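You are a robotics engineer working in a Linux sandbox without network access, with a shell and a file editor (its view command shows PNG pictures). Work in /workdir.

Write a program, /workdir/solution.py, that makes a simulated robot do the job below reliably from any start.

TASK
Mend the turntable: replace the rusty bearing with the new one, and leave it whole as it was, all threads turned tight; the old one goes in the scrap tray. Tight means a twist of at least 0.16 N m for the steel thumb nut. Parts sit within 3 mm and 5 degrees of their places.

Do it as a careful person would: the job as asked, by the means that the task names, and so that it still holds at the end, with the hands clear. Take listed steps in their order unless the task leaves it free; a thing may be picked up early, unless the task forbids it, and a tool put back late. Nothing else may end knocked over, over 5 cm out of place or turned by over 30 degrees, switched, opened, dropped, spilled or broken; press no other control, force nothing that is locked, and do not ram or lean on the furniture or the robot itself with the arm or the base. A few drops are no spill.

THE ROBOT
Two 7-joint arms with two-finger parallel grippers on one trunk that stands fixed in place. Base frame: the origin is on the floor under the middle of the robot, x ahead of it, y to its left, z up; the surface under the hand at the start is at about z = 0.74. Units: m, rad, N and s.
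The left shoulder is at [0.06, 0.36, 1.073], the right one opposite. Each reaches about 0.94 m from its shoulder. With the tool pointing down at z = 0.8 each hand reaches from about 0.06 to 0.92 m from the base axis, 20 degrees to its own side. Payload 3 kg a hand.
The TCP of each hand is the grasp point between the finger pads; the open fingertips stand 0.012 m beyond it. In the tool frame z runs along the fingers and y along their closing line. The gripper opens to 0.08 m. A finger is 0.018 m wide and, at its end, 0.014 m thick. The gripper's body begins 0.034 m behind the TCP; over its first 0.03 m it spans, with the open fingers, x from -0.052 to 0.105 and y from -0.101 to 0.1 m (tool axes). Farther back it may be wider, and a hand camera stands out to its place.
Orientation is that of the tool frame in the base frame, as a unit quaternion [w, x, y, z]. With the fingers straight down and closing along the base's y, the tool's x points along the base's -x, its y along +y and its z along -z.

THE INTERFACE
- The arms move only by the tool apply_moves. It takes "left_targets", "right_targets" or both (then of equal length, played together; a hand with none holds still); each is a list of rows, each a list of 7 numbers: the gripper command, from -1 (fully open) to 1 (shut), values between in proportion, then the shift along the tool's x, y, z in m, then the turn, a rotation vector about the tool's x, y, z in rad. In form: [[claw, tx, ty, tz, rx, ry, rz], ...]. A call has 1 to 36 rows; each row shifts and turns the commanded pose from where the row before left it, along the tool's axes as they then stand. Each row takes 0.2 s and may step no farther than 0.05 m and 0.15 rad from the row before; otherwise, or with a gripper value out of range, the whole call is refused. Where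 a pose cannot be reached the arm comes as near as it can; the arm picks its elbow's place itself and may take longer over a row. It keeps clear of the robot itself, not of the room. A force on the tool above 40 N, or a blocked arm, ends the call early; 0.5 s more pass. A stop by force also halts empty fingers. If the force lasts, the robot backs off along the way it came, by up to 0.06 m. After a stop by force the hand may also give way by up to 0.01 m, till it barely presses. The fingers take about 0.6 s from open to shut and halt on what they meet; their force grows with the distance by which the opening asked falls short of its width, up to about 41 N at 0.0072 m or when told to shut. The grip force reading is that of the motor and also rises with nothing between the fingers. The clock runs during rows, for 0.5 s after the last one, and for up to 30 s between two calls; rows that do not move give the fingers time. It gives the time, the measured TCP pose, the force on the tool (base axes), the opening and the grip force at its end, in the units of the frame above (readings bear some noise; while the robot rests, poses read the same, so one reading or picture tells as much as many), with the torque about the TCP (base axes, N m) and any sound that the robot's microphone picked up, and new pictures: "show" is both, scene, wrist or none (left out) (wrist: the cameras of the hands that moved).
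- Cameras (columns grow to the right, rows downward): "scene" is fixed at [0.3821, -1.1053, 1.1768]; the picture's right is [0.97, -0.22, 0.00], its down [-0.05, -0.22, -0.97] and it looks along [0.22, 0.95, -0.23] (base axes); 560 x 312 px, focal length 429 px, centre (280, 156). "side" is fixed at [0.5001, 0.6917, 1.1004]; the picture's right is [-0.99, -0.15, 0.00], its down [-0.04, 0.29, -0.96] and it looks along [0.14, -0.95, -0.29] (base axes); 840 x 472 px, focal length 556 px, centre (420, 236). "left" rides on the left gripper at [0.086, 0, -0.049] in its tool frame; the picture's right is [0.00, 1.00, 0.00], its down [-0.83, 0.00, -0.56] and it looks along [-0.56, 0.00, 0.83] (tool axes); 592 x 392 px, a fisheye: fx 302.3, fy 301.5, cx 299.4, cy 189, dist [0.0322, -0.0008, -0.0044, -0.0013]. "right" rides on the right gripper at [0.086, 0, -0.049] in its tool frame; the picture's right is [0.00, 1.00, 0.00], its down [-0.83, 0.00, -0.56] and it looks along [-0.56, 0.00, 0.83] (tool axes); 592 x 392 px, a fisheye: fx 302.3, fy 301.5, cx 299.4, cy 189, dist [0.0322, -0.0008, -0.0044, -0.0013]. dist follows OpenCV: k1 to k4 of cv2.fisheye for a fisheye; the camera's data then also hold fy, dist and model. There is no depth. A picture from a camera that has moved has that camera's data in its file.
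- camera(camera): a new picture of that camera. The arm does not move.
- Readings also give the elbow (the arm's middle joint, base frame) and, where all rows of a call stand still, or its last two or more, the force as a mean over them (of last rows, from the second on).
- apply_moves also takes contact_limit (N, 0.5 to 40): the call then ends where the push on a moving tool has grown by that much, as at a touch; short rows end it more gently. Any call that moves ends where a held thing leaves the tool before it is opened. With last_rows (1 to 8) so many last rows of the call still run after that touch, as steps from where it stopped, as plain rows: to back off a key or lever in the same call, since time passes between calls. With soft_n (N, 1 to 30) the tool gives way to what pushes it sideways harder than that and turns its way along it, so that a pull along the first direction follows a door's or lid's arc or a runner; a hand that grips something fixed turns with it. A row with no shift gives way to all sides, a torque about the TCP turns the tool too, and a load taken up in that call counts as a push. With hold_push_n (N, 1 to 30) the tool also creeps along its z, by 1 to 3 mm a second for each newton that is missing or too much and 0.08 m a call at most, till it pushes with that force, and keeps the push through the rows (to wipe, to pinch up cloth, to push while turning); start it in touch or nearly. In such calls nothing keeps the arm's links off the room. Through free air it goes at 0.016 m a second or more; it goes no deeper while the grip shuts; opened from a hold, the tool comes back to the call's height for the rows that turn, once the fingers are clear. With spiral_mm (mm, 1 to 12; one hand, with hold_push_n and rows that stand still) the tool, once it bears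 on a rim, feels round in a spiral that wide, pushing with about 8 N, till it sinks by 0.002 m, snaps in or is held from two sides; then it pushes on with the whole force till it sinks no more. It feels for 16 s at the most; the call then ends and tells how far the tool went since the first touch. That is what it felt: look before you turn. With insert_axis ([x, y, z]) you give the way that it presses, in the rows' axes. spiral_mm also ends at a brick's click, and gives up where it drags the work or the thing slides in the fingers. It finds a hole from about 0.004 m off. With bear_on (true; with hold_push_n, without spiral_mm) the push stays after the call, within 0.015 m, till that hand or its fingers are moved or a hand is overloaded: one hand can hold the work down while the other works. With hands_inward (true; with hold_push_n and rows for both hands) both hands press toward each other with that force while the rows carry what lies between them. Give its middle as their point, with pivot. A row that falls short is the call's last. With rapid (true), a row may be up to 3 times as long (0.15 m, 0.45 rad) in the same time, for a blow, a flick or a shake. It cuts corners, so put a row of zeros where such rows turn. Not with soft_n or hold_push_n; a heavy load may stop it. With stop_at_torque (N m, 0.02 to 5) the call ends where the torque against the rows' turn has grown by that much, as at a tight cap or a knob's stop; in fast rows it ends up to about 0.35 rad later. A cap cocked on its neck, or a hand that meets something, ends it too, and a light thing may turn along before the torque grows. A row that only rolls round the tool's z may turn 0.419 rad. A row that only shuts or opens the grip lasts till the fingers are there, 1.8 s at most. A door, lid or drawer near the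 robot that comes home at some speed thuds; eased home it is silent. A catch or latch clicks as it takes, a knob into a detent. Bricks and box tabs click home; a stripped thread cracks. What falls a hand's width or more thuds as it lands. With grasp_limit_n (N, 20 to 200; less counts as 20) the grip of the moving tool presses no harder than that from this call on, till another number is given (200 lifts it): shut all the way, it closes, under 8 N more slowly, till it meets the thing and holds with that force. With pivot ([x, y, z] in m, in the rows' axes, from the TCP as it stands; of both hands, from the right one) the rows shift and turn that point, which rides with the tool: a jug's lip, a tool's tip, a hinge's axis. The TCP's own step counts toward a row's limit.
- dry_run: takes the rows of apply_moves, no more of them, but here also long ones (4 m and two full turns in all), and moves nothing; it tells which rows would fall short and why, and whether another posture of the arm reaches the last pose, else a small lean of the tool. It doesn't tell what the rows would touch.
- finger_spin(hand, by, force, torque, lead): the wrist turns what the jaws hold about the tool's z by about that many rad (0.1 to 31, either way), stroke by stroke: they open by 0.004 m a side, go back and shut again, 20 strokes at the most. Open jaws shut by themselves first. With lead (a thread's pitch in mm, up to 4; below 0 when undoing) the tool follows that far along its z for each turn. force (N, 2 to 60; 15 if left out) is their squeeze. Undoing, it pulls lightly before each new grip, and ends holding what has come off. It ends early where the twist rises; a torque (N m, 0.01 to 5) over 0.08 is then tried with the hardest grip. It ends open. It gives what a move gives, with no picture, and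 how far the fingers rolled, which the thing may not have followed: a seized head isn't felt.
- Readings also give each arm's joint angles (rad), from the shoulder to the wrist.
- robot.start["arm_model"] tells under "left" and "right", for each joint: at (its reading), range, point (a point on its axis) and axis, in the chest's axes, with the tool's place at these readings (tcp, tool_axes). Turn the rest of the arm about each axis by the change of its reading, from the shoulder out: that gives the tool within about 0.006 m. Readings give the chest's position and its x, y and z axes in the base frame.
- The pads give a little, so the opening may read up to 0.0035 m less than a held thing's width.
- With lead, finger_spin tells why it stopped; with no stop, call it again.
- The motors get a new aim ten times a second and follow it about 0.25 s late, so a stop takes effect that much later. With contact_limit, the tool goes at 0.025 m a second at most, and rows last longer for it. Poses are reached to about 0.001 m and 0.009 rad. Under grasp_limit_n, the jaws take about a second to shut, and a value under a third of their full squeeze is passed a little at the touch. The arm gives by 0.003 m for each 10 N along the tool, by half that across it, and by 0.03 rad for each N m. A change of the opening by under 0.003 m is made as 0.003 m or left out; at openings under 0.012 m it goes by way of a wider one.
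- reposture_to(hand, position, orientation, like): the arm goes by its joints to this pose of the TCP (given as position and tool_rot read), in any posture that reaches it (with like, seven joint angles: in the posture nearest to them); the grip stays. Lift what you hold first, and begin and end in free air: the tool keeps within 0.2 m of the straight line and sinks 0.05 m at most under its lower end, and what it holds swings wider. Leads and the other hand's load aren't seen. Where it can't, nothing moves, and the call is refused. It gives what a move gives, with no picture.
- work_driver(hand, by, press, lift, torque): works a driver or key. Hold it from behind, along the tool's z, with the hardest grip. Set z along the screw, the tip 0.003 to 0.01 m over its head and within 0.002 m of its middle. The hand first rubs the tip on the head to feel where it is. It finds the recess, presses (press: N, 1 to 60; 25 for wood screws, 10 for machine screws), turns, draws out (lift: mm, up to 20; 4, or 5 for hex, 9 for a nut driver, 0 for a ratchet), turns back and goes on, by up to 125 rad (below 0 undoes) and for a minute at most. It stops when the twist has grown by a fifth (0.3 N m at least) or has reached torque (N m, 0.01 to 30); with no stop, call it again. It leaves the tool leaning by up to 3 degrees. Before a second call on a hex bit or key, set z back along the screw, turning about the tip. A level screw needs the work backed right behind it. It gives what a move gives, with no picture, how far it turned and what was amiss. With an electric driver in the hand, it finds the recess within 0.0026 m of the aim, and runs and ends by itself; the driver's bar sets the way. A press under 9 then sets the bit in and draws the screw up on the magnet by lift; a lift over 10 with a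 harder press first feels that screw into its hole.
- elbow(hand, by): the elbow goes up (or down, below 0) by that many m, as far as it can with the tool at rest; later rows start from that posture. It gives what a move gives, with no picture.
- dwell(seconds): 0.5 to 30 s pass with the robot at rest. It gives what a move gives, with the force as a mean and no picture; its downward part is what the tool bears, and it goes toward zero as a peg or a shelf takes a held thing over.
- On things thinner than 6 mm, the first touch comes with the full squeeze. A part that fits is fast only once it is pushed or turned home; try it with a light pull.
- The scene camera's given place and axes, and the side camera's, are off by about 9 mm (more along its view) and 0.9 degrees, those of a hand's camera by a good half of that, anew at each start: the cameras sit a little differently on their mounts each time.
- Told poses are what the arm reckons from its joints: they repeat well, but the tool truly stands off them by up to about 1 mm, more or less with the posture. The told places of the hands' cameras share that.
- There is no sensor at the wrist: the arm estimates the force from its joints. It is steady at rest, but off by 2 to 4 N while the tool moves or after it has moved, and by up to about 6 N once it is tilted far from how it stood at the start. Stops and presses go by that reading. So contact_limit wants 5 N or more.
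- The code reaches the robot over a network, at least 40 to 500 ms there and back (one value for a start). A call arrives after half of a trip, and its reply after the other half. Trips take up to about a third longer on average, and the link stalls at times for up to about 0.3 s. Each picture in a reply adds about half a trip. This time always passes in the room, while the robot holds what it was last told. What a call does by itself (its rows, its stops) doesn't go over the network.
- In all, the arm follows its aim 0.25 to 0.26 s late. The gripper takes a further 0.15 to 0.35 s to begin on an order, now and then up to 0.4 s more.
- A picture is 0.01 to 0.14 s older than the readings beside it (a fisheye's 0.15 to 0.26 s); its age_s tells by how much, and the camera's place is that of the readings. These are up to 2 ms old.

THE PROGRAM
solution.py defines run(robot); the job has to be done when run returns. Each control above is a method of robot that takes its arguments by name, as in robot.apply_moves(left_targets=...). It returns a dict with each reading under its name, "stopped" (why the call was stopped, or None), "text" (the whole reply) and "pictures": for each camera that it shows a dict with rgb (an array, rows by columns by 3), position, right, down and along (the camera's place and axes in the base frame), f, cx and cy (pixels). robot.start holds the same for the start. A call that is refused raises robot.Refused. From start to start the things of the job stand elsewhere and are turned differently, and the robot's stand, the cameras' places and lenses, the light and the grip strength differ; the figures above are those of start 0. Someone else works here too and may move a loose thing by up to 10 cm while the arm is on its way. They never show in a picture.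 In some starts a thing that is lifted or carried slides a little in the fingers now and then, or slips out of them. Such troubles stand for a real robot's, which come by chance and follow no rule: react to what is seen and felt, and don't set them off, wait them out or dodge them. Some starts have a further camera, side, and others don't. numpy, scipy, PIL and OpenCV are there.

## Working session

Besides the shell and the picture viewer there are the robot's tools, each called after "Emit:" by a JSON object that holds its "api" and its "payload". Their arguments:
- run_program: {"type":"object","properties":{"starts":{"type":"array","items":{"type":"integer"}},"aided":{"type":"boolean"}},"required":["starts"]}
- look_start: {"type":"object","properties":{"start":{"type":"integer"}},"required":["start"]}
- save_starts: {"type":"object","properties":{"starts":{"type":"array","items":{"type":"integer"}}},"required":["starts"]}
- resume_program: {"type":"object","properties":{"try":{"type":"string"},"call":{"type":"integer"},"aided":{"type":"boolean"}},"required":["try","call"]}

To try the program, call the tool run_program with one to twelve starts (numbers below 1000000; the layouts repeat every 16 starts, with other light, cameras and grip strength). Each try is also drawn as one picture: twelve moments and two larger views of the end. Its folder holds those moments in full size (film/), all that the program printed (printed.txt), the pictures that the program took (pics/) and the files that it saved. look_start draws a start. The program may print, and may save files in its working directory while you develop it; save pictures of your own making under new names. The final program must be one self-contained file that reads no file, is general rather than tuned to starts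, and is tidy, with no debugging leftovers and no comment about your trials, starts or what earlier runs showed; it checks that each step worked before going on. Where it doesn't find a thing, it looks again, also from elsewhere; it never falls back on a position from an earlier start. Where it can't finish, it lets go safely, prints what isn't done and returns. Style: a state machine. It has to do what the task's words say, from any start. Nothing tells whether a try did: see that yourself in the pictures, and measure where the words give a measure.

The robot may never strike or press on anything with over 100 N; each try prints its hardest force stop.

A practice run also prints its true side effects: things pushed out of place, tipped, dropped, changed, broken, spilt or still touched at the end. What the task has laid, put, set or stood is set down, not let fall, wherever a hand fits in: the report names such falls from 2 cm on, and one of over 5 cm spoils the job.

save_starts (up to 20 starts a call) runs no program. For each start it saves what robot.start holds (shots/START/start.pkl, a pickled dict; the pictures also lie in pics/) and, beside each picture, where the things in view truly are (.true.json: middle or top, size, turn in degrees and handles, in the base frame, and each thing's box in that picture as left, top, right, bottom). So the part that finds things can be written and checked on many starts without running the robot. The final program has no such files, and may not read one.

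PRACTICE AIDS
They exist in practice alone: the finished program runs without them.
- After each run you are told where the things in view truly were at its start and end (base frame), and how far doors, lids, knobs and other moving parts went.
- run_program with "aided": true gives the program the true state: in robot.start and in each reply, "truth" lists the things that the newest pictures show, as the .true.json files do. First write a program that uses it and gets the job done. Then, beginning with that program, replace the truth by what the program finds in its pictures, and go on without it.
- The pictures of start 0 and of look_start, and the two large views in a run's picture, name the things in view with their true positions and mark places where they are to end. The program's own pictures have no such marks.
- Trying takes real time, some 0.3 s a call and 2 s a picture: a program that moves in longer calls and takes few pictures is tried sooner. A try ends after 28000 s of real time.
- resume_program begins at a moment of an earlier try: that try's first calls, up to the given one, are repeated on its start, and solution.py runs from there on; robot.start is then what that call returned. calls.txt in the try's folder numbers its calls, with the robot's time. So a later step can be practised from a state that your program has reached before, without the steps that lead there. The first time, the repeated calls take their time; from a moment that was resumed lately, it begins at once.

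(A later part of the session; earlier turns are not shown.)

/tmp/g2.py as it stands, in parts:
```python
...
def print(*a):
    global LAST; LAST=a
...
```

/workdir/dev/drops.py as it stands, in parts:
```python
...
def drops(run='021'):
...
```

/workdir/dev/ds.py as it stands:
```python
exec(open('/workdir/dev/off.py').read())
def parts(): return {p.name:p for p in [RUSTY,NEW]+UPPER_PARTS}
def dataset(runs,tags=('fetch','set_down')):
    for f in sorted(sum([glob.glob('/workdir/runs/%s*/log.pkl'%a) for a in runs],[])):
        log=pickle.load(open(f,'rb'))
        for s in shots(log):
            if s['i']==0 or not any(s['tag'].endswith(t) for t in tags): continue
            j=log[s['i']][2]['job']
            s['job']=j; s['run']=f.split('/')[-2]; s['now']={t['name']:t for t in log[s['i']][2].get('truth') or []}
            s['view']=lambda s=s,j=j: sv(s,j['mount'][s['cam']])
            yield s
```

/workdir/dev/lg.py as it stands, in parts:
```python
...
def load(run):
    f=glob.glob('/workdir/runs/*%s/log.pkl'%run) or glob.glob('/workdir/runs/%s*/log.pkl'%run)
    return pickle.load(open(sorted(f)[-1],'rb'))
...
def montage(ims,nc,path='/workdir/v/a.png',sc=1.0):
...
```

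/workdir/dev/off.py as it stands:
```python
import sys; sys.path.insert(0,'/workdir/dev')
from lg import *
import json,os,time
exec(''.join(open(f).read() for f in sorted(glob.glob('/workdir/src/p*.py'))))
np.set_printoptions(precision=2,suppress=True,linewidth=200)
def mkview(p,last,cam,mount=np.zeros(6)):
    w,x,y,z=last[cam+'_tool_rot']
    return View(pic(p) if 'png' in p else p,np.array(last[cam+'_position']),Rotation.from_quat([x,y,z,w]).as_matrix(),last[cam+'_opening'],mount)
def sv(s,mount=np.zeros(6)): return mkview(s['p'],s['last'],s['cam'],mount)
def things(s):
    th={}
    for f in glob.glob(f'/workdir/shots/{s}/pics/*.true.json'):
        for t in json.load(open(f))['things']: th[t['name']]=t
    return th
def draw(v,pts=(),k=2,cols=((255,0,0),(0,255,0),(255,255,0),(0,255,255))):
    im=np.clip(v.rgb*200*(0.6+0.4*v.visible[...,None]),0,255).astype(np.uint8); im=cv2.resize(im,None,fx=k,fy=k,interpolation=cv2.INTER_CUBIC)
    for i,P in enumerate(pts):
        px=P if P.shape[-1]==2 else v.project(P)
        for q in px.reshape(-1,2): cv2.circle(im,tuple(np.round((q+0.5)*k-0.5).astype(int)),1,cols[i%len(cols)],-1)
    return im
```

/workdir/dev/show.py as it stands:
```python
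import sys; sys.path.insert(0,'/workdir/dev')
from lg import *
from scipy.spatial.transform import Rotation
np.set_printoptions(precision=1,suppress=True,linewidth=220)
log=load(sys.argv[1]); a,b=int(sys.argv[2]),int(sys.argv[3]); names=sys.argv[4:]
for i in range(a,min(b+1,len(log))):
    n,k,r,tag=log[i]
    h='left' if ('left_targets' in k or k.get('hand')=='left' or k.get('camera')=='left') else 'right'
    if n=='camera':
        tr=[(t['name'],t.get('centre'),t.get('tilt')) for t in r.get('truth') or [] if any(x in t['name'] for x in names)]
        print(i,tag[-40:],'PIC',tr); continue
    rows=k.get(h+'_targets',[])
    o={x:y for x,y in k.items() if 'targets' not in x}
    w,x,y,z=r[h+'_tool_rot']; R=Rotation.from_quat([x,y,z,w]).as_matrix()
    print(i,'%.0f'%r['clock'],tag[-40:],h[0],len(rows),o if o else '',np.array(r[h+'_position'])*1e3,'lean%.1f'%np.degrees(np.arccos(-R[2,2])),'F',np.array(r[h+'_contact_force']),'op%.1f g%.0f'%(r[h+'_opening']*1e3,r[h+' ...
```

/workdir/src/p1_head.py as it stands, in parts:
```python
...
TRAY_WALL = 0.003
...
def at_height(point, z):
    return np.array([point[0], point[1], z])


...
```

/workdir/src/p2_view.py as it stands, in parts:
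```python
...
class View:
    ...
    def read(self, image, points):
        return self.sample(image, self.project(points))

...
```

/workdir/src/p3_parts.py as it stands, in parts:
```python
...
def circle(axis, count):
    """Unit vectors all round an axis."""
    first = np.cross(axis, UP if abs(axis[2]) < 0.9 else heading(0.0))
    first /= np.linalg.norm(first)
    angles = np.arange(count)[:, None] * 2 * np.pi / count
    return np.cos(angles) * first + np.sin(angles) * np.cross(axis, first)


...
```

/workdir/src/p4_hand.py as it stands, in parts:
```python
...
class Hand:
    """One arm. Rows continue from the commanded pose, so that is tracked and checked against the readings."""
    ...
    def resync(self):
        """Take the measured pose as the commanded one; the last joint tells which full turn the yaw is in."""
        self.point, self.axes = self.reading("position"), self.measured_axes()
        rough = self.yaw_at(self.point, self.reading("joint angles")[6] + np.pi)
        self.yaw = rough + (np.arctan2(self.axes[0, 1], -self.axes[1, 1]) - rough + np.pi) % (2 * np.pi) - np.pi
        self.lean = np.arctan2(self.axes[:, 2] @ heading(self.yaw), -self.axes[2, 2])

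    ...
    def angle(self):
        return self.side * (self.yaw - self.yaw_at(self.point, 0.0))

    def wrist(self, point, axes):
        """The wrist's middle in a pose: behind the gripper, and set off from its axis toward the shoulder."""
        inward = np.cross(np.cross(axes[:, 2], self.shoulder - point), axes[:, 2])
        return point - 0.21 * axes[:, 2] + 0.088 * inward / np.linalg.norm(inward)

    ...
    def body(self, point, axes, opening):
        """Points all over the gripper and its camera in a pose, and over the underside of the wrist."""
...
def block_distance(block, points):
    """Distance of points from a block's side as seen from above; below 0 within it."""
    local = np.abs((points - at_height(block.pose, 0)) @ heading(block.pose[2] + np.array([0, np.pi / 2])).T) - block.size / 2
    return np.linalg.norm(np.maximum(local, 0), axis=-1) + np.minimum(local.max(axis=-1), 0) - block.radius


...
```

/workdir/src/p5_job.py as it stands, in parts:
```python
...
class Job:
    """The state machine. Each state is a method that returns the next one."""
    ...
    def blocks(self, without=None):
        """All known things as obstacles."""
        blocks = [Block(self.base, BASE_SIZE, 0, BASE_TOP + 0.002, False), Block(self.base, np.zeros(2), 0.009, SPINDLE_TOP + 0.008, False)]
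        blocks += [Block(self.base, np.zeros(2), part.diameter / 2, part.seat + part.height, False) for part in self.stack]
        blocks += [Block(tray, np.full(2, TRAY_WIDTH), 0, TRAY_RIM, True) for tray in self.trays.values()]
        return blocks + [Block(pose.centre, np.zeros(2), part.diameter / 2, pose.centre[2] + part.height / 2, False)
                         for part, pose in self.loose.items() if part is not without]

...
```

Emit:
{"api": "run_program", "payload": {"starts": [2,9,12], "aided": true}}

```text
start 2: the program ran to its end; ended at 486 s after 239 calls; force stops 0; side effects: none; picture: runs/027_start2/film.png
truly, at the start (base frame, m): turntable base middle [0.738, 0.047, 0.802], turned -84.0 degrees; new bearing middle [0.713, 0.243, 0.75], turned -113.0 degrees; black index disc middle [0.738, 0.047, 0.791], turned -84.0 degrees; brass sleeve middle [0.738, 0.047, 0.807], turned -84.0 degrees; white platter middle [0.738, 0.047, 0.822], turned -84.0 degrees; blue collar middle [0.738, 0.047, 0.833], turned -84.0 degrees; steel thumb nut middle [0.738, 0.047, 0.847], turned -84.0 degrees; red dust cap middle [0.738, 0.047, 0.863], turned -84.0 degrees; rusty bearing middle [0.738, 0.047, 0.778], turned -84.0 degrees; turn scrap top [0.671, -0.107, 0.744], turned -117.0 degrees; folded teal t-shirt middle [0.605, -0.314, 0.771], turned -89.0 degrees; spares tray middle [0.713, 0.243, 0.748], turned -113.0 degrees; folded teal t-shirt middle [0.615, -0.31, 0.75], turned -91.0 degrees; trophy middle [0.765, -0.24, 0.766], turned -90.0 degrees; scrap tray middle [0.671, -0.107, 0.748], turned -117.0 degrees; cube care case middle [0.63, 0.45, 0.752], turned -90.0 degrees
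truly, at the end (base frame, m): turntable base middle [0.738, 0.047, 0.802], turned -84.0 degrees; new bearing middle [0.699, 0.276, 0.75], turned -111.0 degrees; black index disc middle [0.738, 0.047, 0.791], turned -84.0 degrees; brass sleeve middle [0.738, 0.047, 0.807], turned -84.0 degrees; white platter middle [0.738, 0.047, 0.822], turned -84.0 degrees; blue collar middle [0.738, 0.047, 0.833], turned -84.0 degrees; steel thumb nut middle [0.738, 0.047, 0.847], turned -84.0 degrees; red dust cap middle [0.738, 0.047, 0.863], turned -84.0 degrees; rusty bearing middle [0.738, 0.047, 0.778], turned -84.0 degrees; turn scrap top [0.671, -0.107, 0.744], turned -117.0 degrees; blue dropper cap middle [0.502, 0.6, 0.751], turned -90.0 degrees; red oil dropper middle [0.553, 0.6, 0.771], turned -90.0 degrees; yellow tension key middle [0.605, 0.6, 0.763], turned -90.0 degrees; cube care case middle [0.63, 0.45, 0.752], turned -90.0 degrees
#28 t=56 HELD new bearing
#34 t=66 put at 0.024 0.026
#34 t=66 Looking for the new bearing.
#46 t=88 Setback in 'rescue': no hand can get at the new bearing
#47 t=91 Looking for the new bearing.
#61 t=119 Setback in 'rescue': no hand can get at the new bearing
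#62 t=122 Looking for the new bearing.
#76 t=150 Setback in 'rescue': no hand can get at the new bearing
#77 t=153 Looking for the new bearing.
#91 t=181 Setback in 'rescue': no hand can get at the new bearing
#92 t=184 Looking for the new bearing.
#106 t=212 Setback in 'rescue': no hand can get at the new bearing
#107 t=215 Looking for the new bearing.
#121 t=243 Setback in 'rescue': no hand can get at the new bearing
#122 t=246 Looking for the new bearing.
#136 t=273 Setback in 'rescue': no hand can get at the new bearing
#137 t=277 Looking for the new bearing.
#151 t=304 Setback in 'rescue': no hand can get at the new bearing
#152 t=308 Looking for the new bearing.
#166 t=334 Setback in 'rescue': no hand can get at the new bearing
#167 t=338 Looking for the new bearing.
#181 t=365 Setback in 'rescue': no hand can get at the new bearing
#182 t=368 Looking for the new bearing.
#196 t=395 Setback in 'rescue': no hand can get at the new bearing
#197 t=399 Looking for the new bearing.
#211 t=426 Setback in 'rescue': no hand can get at the new bearing
#212 t=429 Looking for the new bearing.
#226 t=457 Setback in 'rescue': no hand can get at the new bearing
#227 t=460 Looking for the new bearing.
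#239 t=486 Not done: fit the new bearing, fit the black index disc, fit the brass sleeve, fit the white platter, fit the blue collar, fit the steel thumb nut, fit the red

start 9: the program ran to its end; ended at 570 s after 260 calls; force stops 0; side effects: none; picture: runs/027_start9/film.png
truly, at the start (base frame, m): turntable base middle [0.543, -0.043, 0.802], turned -90.0 degrees; new bearing middle [0.521, 0.151, 0.75], turned -103.0 degrees; black index disc middle [0.543, -0.043, 0.791], turned -90.0 degrees; brass sleeve middle [0.543, -0.043, 0.807], turned -90.0 degrees; white platter middle [0.543, -0.043, 0.822], turned -90.0 degrees; blue collar middle [0.543, -0.043, 0.833], turned -90.0 degrees; steel thumb nut middle [0.543, -0.043, 0.847], turned -90.0 degrees; red dust cap middle [0.543, -0.043, 0.863], turned -90.0 degrees; rusty bearing middle [0.543, -0.043, 0.778], turned -90.0 degrees; turn scrap top [0.532, -0.167, 0.744], turned -91.0 degrees; spares tray middle [0.521, 0.151, 0.748], turned -103.0 degrees; trophy middle [0.615, -0.34, 0.766], turned -90.0 degrees; medal middle [0.685, -0.34, 0.749], turned -86.0 degrees; cube care case middle [0.48, 0.35, 0.752], turned -90.0 degrees; scrap tray middle [0.532, -0.167, 0.748], turned -91.0 degrees; gift box middle [0.665, -0.45, 0.76], turned -90.0 degrees
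truly, at the end (base frame, m): turntable base middle [0.543, -0.043, 0.802], turned -90.0 degrees; new bearing middle [0.503, 0.189, 0.75], turned -107.0 degrees; black index disc middle [0.543, -0.043, 0.791], turned -90.0 degrees; brass sleeve middle [0.543, -0.043, 0.807], turned -90.0 degrees; white platter middle [0.543, -0.043, 0.822], turned -90.0 degrees; blue collar middle [0.543, -0.043, 0.833], turned -90.0 degrees; steel thumb nut middle [0.543, -0.043, 0.847], turned -90.0 degrees; red dust cap middle [0.543, -0.043, 0.863], turned -90.0 degrees; rusty bearing middle [0.543, -0.043, 0.778], turned -90.0 degrees; turn scrap top [0.532, -0.167, 0.744], turned -91.0 degrees; cube care case middle [0.48, 0.35, 0.752], turned -90.0 degrees; spares tray middle [0.525, 0.163, 0.748], turned -101.0 degrees; red oil dropper middle [0.403, 0.5, 0.771], turned -90.0 degrees; yellow tension key middle [0.455, 0.5, 0.763], turned -90.0 degrees; blue dropper cap middle [0.352, 0.5, 0.751], turned -90.0 degrees; green tin lid middle [0.513, 0.5, 0.745], turned -90.0 degrees
#31 t=61 HELD new bearing
#37 t=70 put at 0.023 0.024
#37 t=70 Looking for the new bearing.
#67 t=142 Setback in 'rescue': the fingers met something on the way down to the new bearing
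#69 t=149 Looking for the new bearing.
#92 t=210 Setback in 'rescue': the fingers met something on the way down to the new bearing
#94 t=216 Looking for the new bearing.
#113 t=256 Setback in 'rescue': the fingers met something on the way down to the new bearing
#115 t=262 Looking for the new bearing.
#134 t=301 Setback in 'rescue': the fingers met something on the way down to the new bearing
#136 t=308 Looking for the new bearing.
#155 t=346 Setback in 'rescue': the fingers met something on the way down to the new bearing
#157 t=352 Looking for the new bearing.
#176 t=391 Setback in 'rescue': the fingers met something on the way down to the new bearing
#178 t=398 Looking for the new bearing.
#201 t=441 Setback in 'rescue': the fingers did not close on the new bearing
#203 t=448 Looking for the new bearing.
#220 t=482 Setback in 'rescue': the fingers met something on the way down to the new bearing
#222 t=488 Looking for the new bearing.
#237 t=519 Setback in 'rescue': the fingers met something on the way down to the new bearing
#239 t=526 Looking for the new bearing.
#254 t=557 Setback in 'rescue': the fingers met something on the way down to the new bearing
#256 t=564 Looking for the new bearing.
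#260 t=570 ',900): raise RuntimeError('too many calls')
                                                 ^^^^^^^^^^^^^^^^^^^^^^^^^^^^^^^^^^^^
RuntimeError: too many calls

start 12: the program ran to its end; ended at 492 s after 260 calls; force stops 0; side effects: none; picture: runs/027_start12/film.png
truly, at the start (base frame, m): turntable base middle [0.701, 0.004, 0.802], turned -73.0 degrees; new bearing middle [0.7, 0.158, 0.75], turned -69.0 degrees; black index disc middle [0.701, 0.004, 0.791], turned -73.0 degrees; brass sleeve middle [0.701, 0.004, 0.807], turned -73.0 degrees; white platter middle [0.701, 0.004, 0.822], turned -73.0 degrees; blue collar middle [0.701, 0.004, 0.833], turned -73.0 degrees; steel thumb nut middle [0.701, 0.004, 0.847], turned -73.0 degrees; red dust cap middle [0.701, 0.004, 0.863], turned -73.0 degrees; rusty bearing middle [0.701, 0.004, 0.778], turned -73.0 degrees; turn scrap top [0.661, -0.146, 0.744], turned -116.0 degrees; folded teal t-shirt middle [0.605, -0.365, 0.771], turned -89.0 degrees; folded teal t-shirt middle [0.615, -0.361, 0.75], turned -91.0 degrees; trophy middle [0.765, -0.29, 0.766], turned -90.0 degrees; scrap tray middle [0.661, -0.146, 0.748], turned -116.0 degrees; gift box middle [0.815, -0.4, 0.76], turned -90.0 degrees; medal middle [0.835, -0.29, 0.749], turned -86.0 degrees
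truly, at the end (base frame, m): turntable base middle [0.701, 0.004, 0.802], turned -73.0 degrees; new bearing middle [0.721, 0.191, 0.75], turned -177.0 degrees; black index disc middle [0.701, 0.004, 0.791], turned -73.0 degrees; brass sleeve middle [0.701, 0.004, 0.807], turned -73.0 degrees; white platter middle [0.701, 0.003, 0.822], turned -73.0 degrees; blue collar middle [0.701, 0.003, 0.833], turned -73.0 degrees; steel thumb nut middle [0.701, 0.004, 0.847], turned -73.0 degrees; red dust cap middle [0.701, 0.004, 0.863], turned -73.0 degrees; rusty bearing middle [0.701, 0.004, 0.778], turned -73.0 degrees; turn scrap top [0.661, -0.146, 0.744], turned -116.0 degrees; spares tray middle [0.706, 0.16, 0.748], turned -68.0 degrees; orange cloth middle [0.861, 0.336, 0.755], its own corners [[0.829, 0.436, 0.741], [0.863, 0.361, 0.741], [0.938, 0.274, 0.741], [0.908, 0.374, 0.742]], 27% lying open; cube care case middle [0.63, 0.4, 0.752], turned -90.0 degrees; leaflet middle [1.044, 0.365, 0.873], turned -90.0 degrees; scrap tray middle [0.661, -0.146, 0.748], turned -116.0 degrees; blue oil dropper middle [0.771, 0.55, 0.771], turned -90.0 degrees
#28 t=46 Setback in 'fetch': the fingers met something on the way down to the new bearing
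#39 t=79 Setback in 'park': the held part slipped out of the fingers
#41 t=86 Looking for the new bearing.
#57 t=108 HELD new bearing
#63 t=117 put at 0.024 0.026
#63 t=117 Looking for the new bearing.
#80 t=147 Setback in 'rescue': the fingers met something on the way down to the new bearing
#82 t=153 Looking for the new bearing.
#101 t=188 Setback in 'rescue': the fingers met something on the way down to the new bearing
#103 t=194 Looking for the new bearing.
#122 t=229 Setback in 'rescue': the fingers met something on the way down to the new bearing
#124 t=235 Looking for the new bearing.
#143 t=269 Setback in 'rescue': the fingers met something on the way down to the new bearing
#145 t=276 Looking for the new bearing.
#164 t=310 Setback in 'rescue': the fingers met something on the way down to the new bearing
#166 t=317 Looking for the new bearing.
#185 t=350 Setback in 'rescue': the fingers met something on the way down to the new bearing
#187 t=357 Looking for the new bearing.
#206 t=390 Setback in 'rescue': the fingers met something on the way down to the new bearing
#208 t=397 Looking for the new bearing.
#227 t=431 Setback in 'rescue': the fingers met something on the way down to the new bearing
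#229 t=438 Looking for the new bearing.
#248 t=472 Setback in 'rescue': the fingers met something on the way down to the new bearing
#250 t=478 Looking for the new bearing.
#260 t=492 ',900): raise RuntimeError('too many calls')
                                                 ^^^^^^^^^^^^^^^^^^^^^^^^^^^^^^^^^^^^
RuntimeError: too many calls
```

```bash
cd /workdir && head -20 runs/027_start12/notes.txt | cut -c1-200; python3 dev/show.py 027_start12 20 45 "new bearing" spares | cut -c1-250; python3 dev/lg.py 027_start12 1 2 22 23 24 25
```

```text
     room new bearing left 4.2
#28 t=46 Setback in 'fetch': the fingers met something on the way down to the new bearing
     grasp left [ 0.  0. 13.] [ 3.    -0.15   0.032  0.012  0.     0.021  0.15 ] 10.6
       #39 t=79 park/set_down/move/play ['stopped in row 5 (left hand): the held thing left the tool; the commanded pose is now the measured one']
#39 t=79 Setback in 'park': the held part slipped out of the fingers
#41 t=86 Looking for the new bearing.
     fallen new bearing [0.593 0.019 0.748] 1 0.75
        truly [0.592, 0.019, 0.746] 0 in tray 0.091 -0.152
#57 t=108 HELD new bearing
#63 t=117 put at 0.024 0.026
#63 t=117 Looking for the new bearing.
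     fallen new bearing [0.715 0.19  0.753] 2 0.83
        truly [0.715, 0.19, 0.75] 0 in tray -0.024 0.025
     room new bearing left -4.2
     grasp left [-2. -4. 13.] [4.507 0.785 0.032 0.012 0.785 0.019 0.   ] 0.5
#80 t=147 Setback in 'rescue': the fingers met something on the way down to the new bearing
#82 t=153 Looking for the new bearing.
     fallen new bearing [0.716 0.19  0.753] 1 0.83
        truly [0.716, 0.19, 0.75] 0 in tray -0.024 0.025
     room new bearing left -2.0
20 survey/survey/look_down_on PIC [('new bearing', [0.7, 0.158, 0.75], 0)]
21 39 fetch/travel/move/play l 15  [701.9 158.1 892.3] lean45.0 F [ 0.8 -0.9  1.6] op43.9 g0 
22 fetch PIC [('new bearing', [0.7, 0.158, 0.75], 0), ('spares tray', [0.7, 0.158, 0.748], 0)]
23 41 fetch/move/play l 6  [700.5 158.2 798.1] lean45.0 F [1.3 0.2 2.3] op43.9 g0 
24 fetch PIC [('new bearing', [0.7, 0.158, 0.75], 0), ('spares tray', [0.7, 0.158, 0.748], 0)]
25 43 fetch/move/play l 1  [701.  157.9 783.5] lean45.0 F [ 0.5 -0.7  2.7] op43.9 g0 
26 44 ose_on/ease_to/feel_to/lift_to/move/play l 5 {'contact_limit': 8} [700.8 157.9 768.3] lean44.5 F [1.1 0.1 2.9] op43.9 g0 stopped in row 5 (left hand): the force on the tool changed by as much as was asked; the c
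27 45 fetch/close_on/ease_to/lift_to/move/play l 1  [700.2 157.2 771.2] lean44.9 F [1.9 0.6 2.6] op43.9 g0 
28 46 ose_on/ease_to/feel_to/lift_to/move/play l 2 {'contact_limit': 8} [700.7 157.3 768.4] lean44.4 F [1.  2.1 5.6] op43.9 g0 stopped in row 2 (left hand): the force on the tool changed by as much as was asked; the c
29 47 regroup/back_off/grip/play l 1  [700.9 157.5 768.5] lean44.4 F [1.  2.  5.9] op43.9 g0 
30 53 ck_off/ease_to/feel_to/lift_to/move/play l 25 {'contact_limit': 15} [700.1 158.2 891.8] lean44.8 F [ 0.5 -0.1  1.9] op43.9 g0 
31 56 /find_base/look_down_on/travel/move/play l 11  [ 670.5  -13.4 1080.1] lean44.9 F [2.2 2.7 1.8] op43.9 g0 
32 regroup/find_base/look_down_on PIC [('new bearing', [0.7, 0.158, 0.75], 0), ('spares tray', [0.7, 0.158, 0.748], 0)]
33 63 rescue/travel/move/play l 19  [700.4 158.  912.1] lean8.5 F [-0.1  1.   1.7] op43.9 g0 
34 64 rescue/move/play l 1  [700.8 158.1 892.3] lean8.4 F [0.6 1.4 1. ] op43.9 g0 
35 69 ose_on/ease_to/feel_to/lift_to/move/play l 26 {'contact_limit': 8} [701.6 157.7 763.5] lean8.4 F [0.1 0.9 0.8] op43.9 g0 
36 70 rescue/close_on/shut_on/grip/play l 1 {'grasp_limit_n': 200} [701.5 157.8 763.3] lean8.3 F [-0.1  0.8  0.9] op30.4 g34 
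37 73 rescue/lift_to/move/play l 10  [701.  157.6 912.2] lean8.3 F [-0.4  1.1 -2.5] op30.0 g33 
38 77 park/set_down/travel/move/play l 17  [601.2  23.9 911.6] lean0.3 F [0.7 0.7 0.1] op30.0 g33 
39 79 park/set_down/move/play l 5  [601.2  24.2 781.4] lean0.2 F [-1.  -0.5  0.9] op0.0 g24 stopped in row 5 (left hand): the held thing left the tool; the commanded pose is now the 
40 80 regroup/back_off/let_go/grip/play l 1  [601.2  24.2 781.4] lean0.2 F [-1.  -0.5  1. ] op44.2 g0 
41 86 ck_off/ease_to/feel_to/lift_to/move/play l 23 {'contact_limit': 15} [601.1  24.2 891.8] lean0.2 F [-0.5  0.1  0.3] op44.2 g0 
42 88 search/look_down_on/travel/move/play l 8  [530.  -13.6 971.9] lean44.9 F [2.7 1.4 1.5] op79.9 g0 
43 search/look_down_on PIC [('new bearing', [0.592, 0.019, 0.746], 0), ('spares tray', [0.701, 0.158, 0.748], 0)]
44 91 ght_fallen/look_down_on/travel/move/play l 7  [454.2  48.9 891.5] lean44.9 F [1.9 1.1 2.5] op79.9 g0 
45 h/sight_fallen/sight_fallen/look_down_on PIC [('new bearing', [0.592, 0.019, 0.746], 0), ('spares tray', [0.701, 0.158, 0.748], 0)]
```

View /workdir/v/a.png

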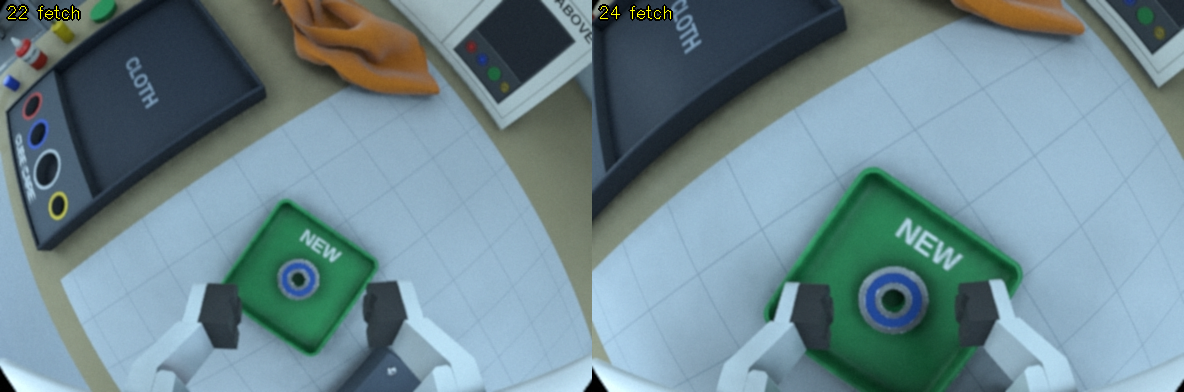

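```bash
cd /workdir && cat > /tmp/g3.py <<'EOF'
exec(open('/workdir/dev/drops.py').read())
log=load('027_start12'); j=log[26][2]['job']
class R: start=log[0][2]; Refused=Exception
job=Job(R); job.base=j['base']; job.trays=j['trays']
for i in (25,26,28):
    h=job.hands[0]; h.reply=log[i][2]; h.resync()
    P=h.body(h.point,h.axes,0.044); print(i,h.point,h.angle(),log[i][2]['left_ft_torque'],log[i][2]['left_contact_force'],log[i][2]['left_joint angles'])
    for b in job.blocks():
        a=block_distance(b,P)
        if b.hollow and block_distance(b,h.point)<0: a=-a-TRAY_WALL
        d=np.maximum(a,P[:,2]-b.top); k=d.argmin()
        if d[k]<0.025: print('   ',b.radius,b.top,b.hollow,round(d[k]*1e3,1),((P[k]-h.point)@h.axes*1e3).round())
    for z in (0.871,): print('   top in tool axes',((at_height(job.base,z)-h.point)@h.axes*1e3).round(), 'wrist',((h.wrist(h.point,h.axes)-h.point)@h.axes*1e3).round())
    print('   platter',((at_height(job.base,0.828)-h.point)@h.axes*1e3).round())
print(log[26][2]['text'])
EOF
python3 /tmp/g3.py; ls runs/027_start12/film
```

```text
25 [0.7  0.16 0.78] 1.2986293440243601 [-0.18, 0.11, 0.16] [0.5, -0.7, 2.7] [0.398, 0.827, 0.065, 1.667, -1.148, 0.934, -0.85]
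    0 0.772 False 22.8 [-18.  62. -34.]
    0.009 0.871 False 23.2 [ -18.   52. -168.]
    0.024 0.798 False 23.0 [-32.  75. -85.]
    0.029 0.828 False 16.9 [-32.  87. -85.]
    0.014 0.839 False 24.8 [ -27.   47. -137.]
    0.0145 0.854 False 22.3 [ -14.   51. -144.]
    0.008 0.871 False 24.2 [ -18.   52. -168.]
    0 0.756 True 15.2 [ -9. -35.  13.]
   top in tool axes [ -29.   84. -153.] wrist [  10.  -87. -210.]
   platter [ -59.   84. -122.]
26 [0.7  0.16 0.77] 1.2956148744490343 [-0.32, 0.11, 0.04] [1.1, 0.1, 2.9] [0.396, 0.855, 0.059, 1.656, -1.157, 0.911, -0.831]
    0 0.772 False 15.6 [-52.  18. -78.]
    0.009 0.871 False 22.0 [  -5.   55. -174.]
    0.024 0.798 False 21.7 [-32.  88. -85.]
    0.029 0.828 False 16.3 [ -33.   43. -124.]
    0.014 0.839 False 24.1 [ -14.   51. -143.]
    0.0145 0.854 False 21.3 [ -18.   52. -167.]
    0.008 0.871 False 23.0 [  -5.   55. -174.]
    0 0.756 True 9.1 [  9. -35.  13.]
   top in tool axes [ -20.   85. -163.] wrist [  12.  -87. -210.]
   platter [ -50.   85. -132.]
28 [0.7  0.16 0.77] 1.296818828489124 [-0.56, 0.28, 0.19] [1.0, 2.1, 5.6] [0.398, 0.853, 0.058, 1.656, -1.159, 0.908, -0.829]
    0 0.772 False 16.0 [-52.  18. -78.]
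    0.009 0.871 False 22.1 [  -5.   55. -174.]
    0.024 0.798 False 21.3 [-32.  87. -85.]
    0.029 0.828 False 16.3 [ -33.   43. -124.]
    0.014 0.839 False 24.0 [ -14.   51. -143.]
    0.0145 0.854 False 21.6 [ -18.   52. -167.]
    0.008 0.871 False 23.1 [  -5.   55. -174.]
    0 0.756 True 9.0 [  9. -35.  13.]
   top in tool axes [ -20.   85. -162.] wrist [  12.  -87. -210.]
   platter [ -50.   85. -131.]
clock: 44.4
left_position: [0.7008, 0.1579, 0.7683]
left_tool_rot: [-0.177, 0.814, 0.441, 0.335]
left_contact_force: [1.1, 0.1, 2.9]
left_ft_torque: [-0.32, 0.11, 0.04]
left_opening: 0.0439
left_grasp_force: 0.1
left_joint angles: [0.396, 0.855, 0.059, 1.656, -1.157, 0.911, -0.831]
left_elbow: [0.328, 0.2431, 1.2178]
right_position: [0.3997, -0.5198, 1.1201]
right_tool_rot: [0.001, 0.258, 0.966, -0.002]
right_contact_force: [0.4, 1.0, 0.0]
right_ft_torque: [-0.16, -0.02, -0.09]
right_opening: 0.0799
right_grasp_force: 0.0
right_joint angles: [-0.253, -0.579, -0.161, 2.498, -0.098, 1.218, 0.168]
right_elbow: [-0.0452, -0.347, 1.382]
left joints allow a turn about the tool's z of: [2.793, -4.014]
chest position: [0.0002, 0.0001, 1.073]
chest axes: [[1.0, 0.0, 0.0], [0.0, 1.0, -0.0001], [0.0, 0.0001, 1.0]]
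stopped in row 5 (left hand): the force on the tool changed by as much as was asked; the commanded pose now lies on the row's line, as far along as the tool got
00_0s.png
01_27s.png
02_53s.png
03_77s.png
04_104s.png
05_130s.png
06_162s.png
07_208s.png
08_267s.png
09_317s.png
10_397s.png
11_492s.png
```

```bash
cd /workdir && python3 - <<'EOF'
exec(open('/workdir/dev/off.py').read())
log=load('027_start12'); r=log[0][2]
print(r['pictures'].keys())
for s in (0,):
    st=pickle.load(open(f'/workdir/shots/{s}/start.pkl','rb'))
    ims=[]
    for cam in ('side','scene'):
        p=st['pictures'][cam]; im=cv2.resize(p['rgb'],None,fx=2,fy=2,interpolation=cv2.INTER_CUBIC)
        A=np.array([p['right'],p['down'],p['along']])
        class R: start=st
        for n in ('left','right'):
            h=Hand(R,n); P=h.body(h.point,h.axes,0.08); L=(P-p['position'])@A.T; px=L[:,:2]/L[:,2:]*p['f']+[p['cx'],p['cy']]
            for q in px: cv2.circle(im,tuple(np.round(q*2).astype(int)),1,(255,0,0),-1)
        ims.append(im)
    montage([ims[0][:600,200:1300],ims[1][:450,:1100]],1)
EOF
```

```text
dict_keys(['scene', 'right', 'left', 'side'])
```

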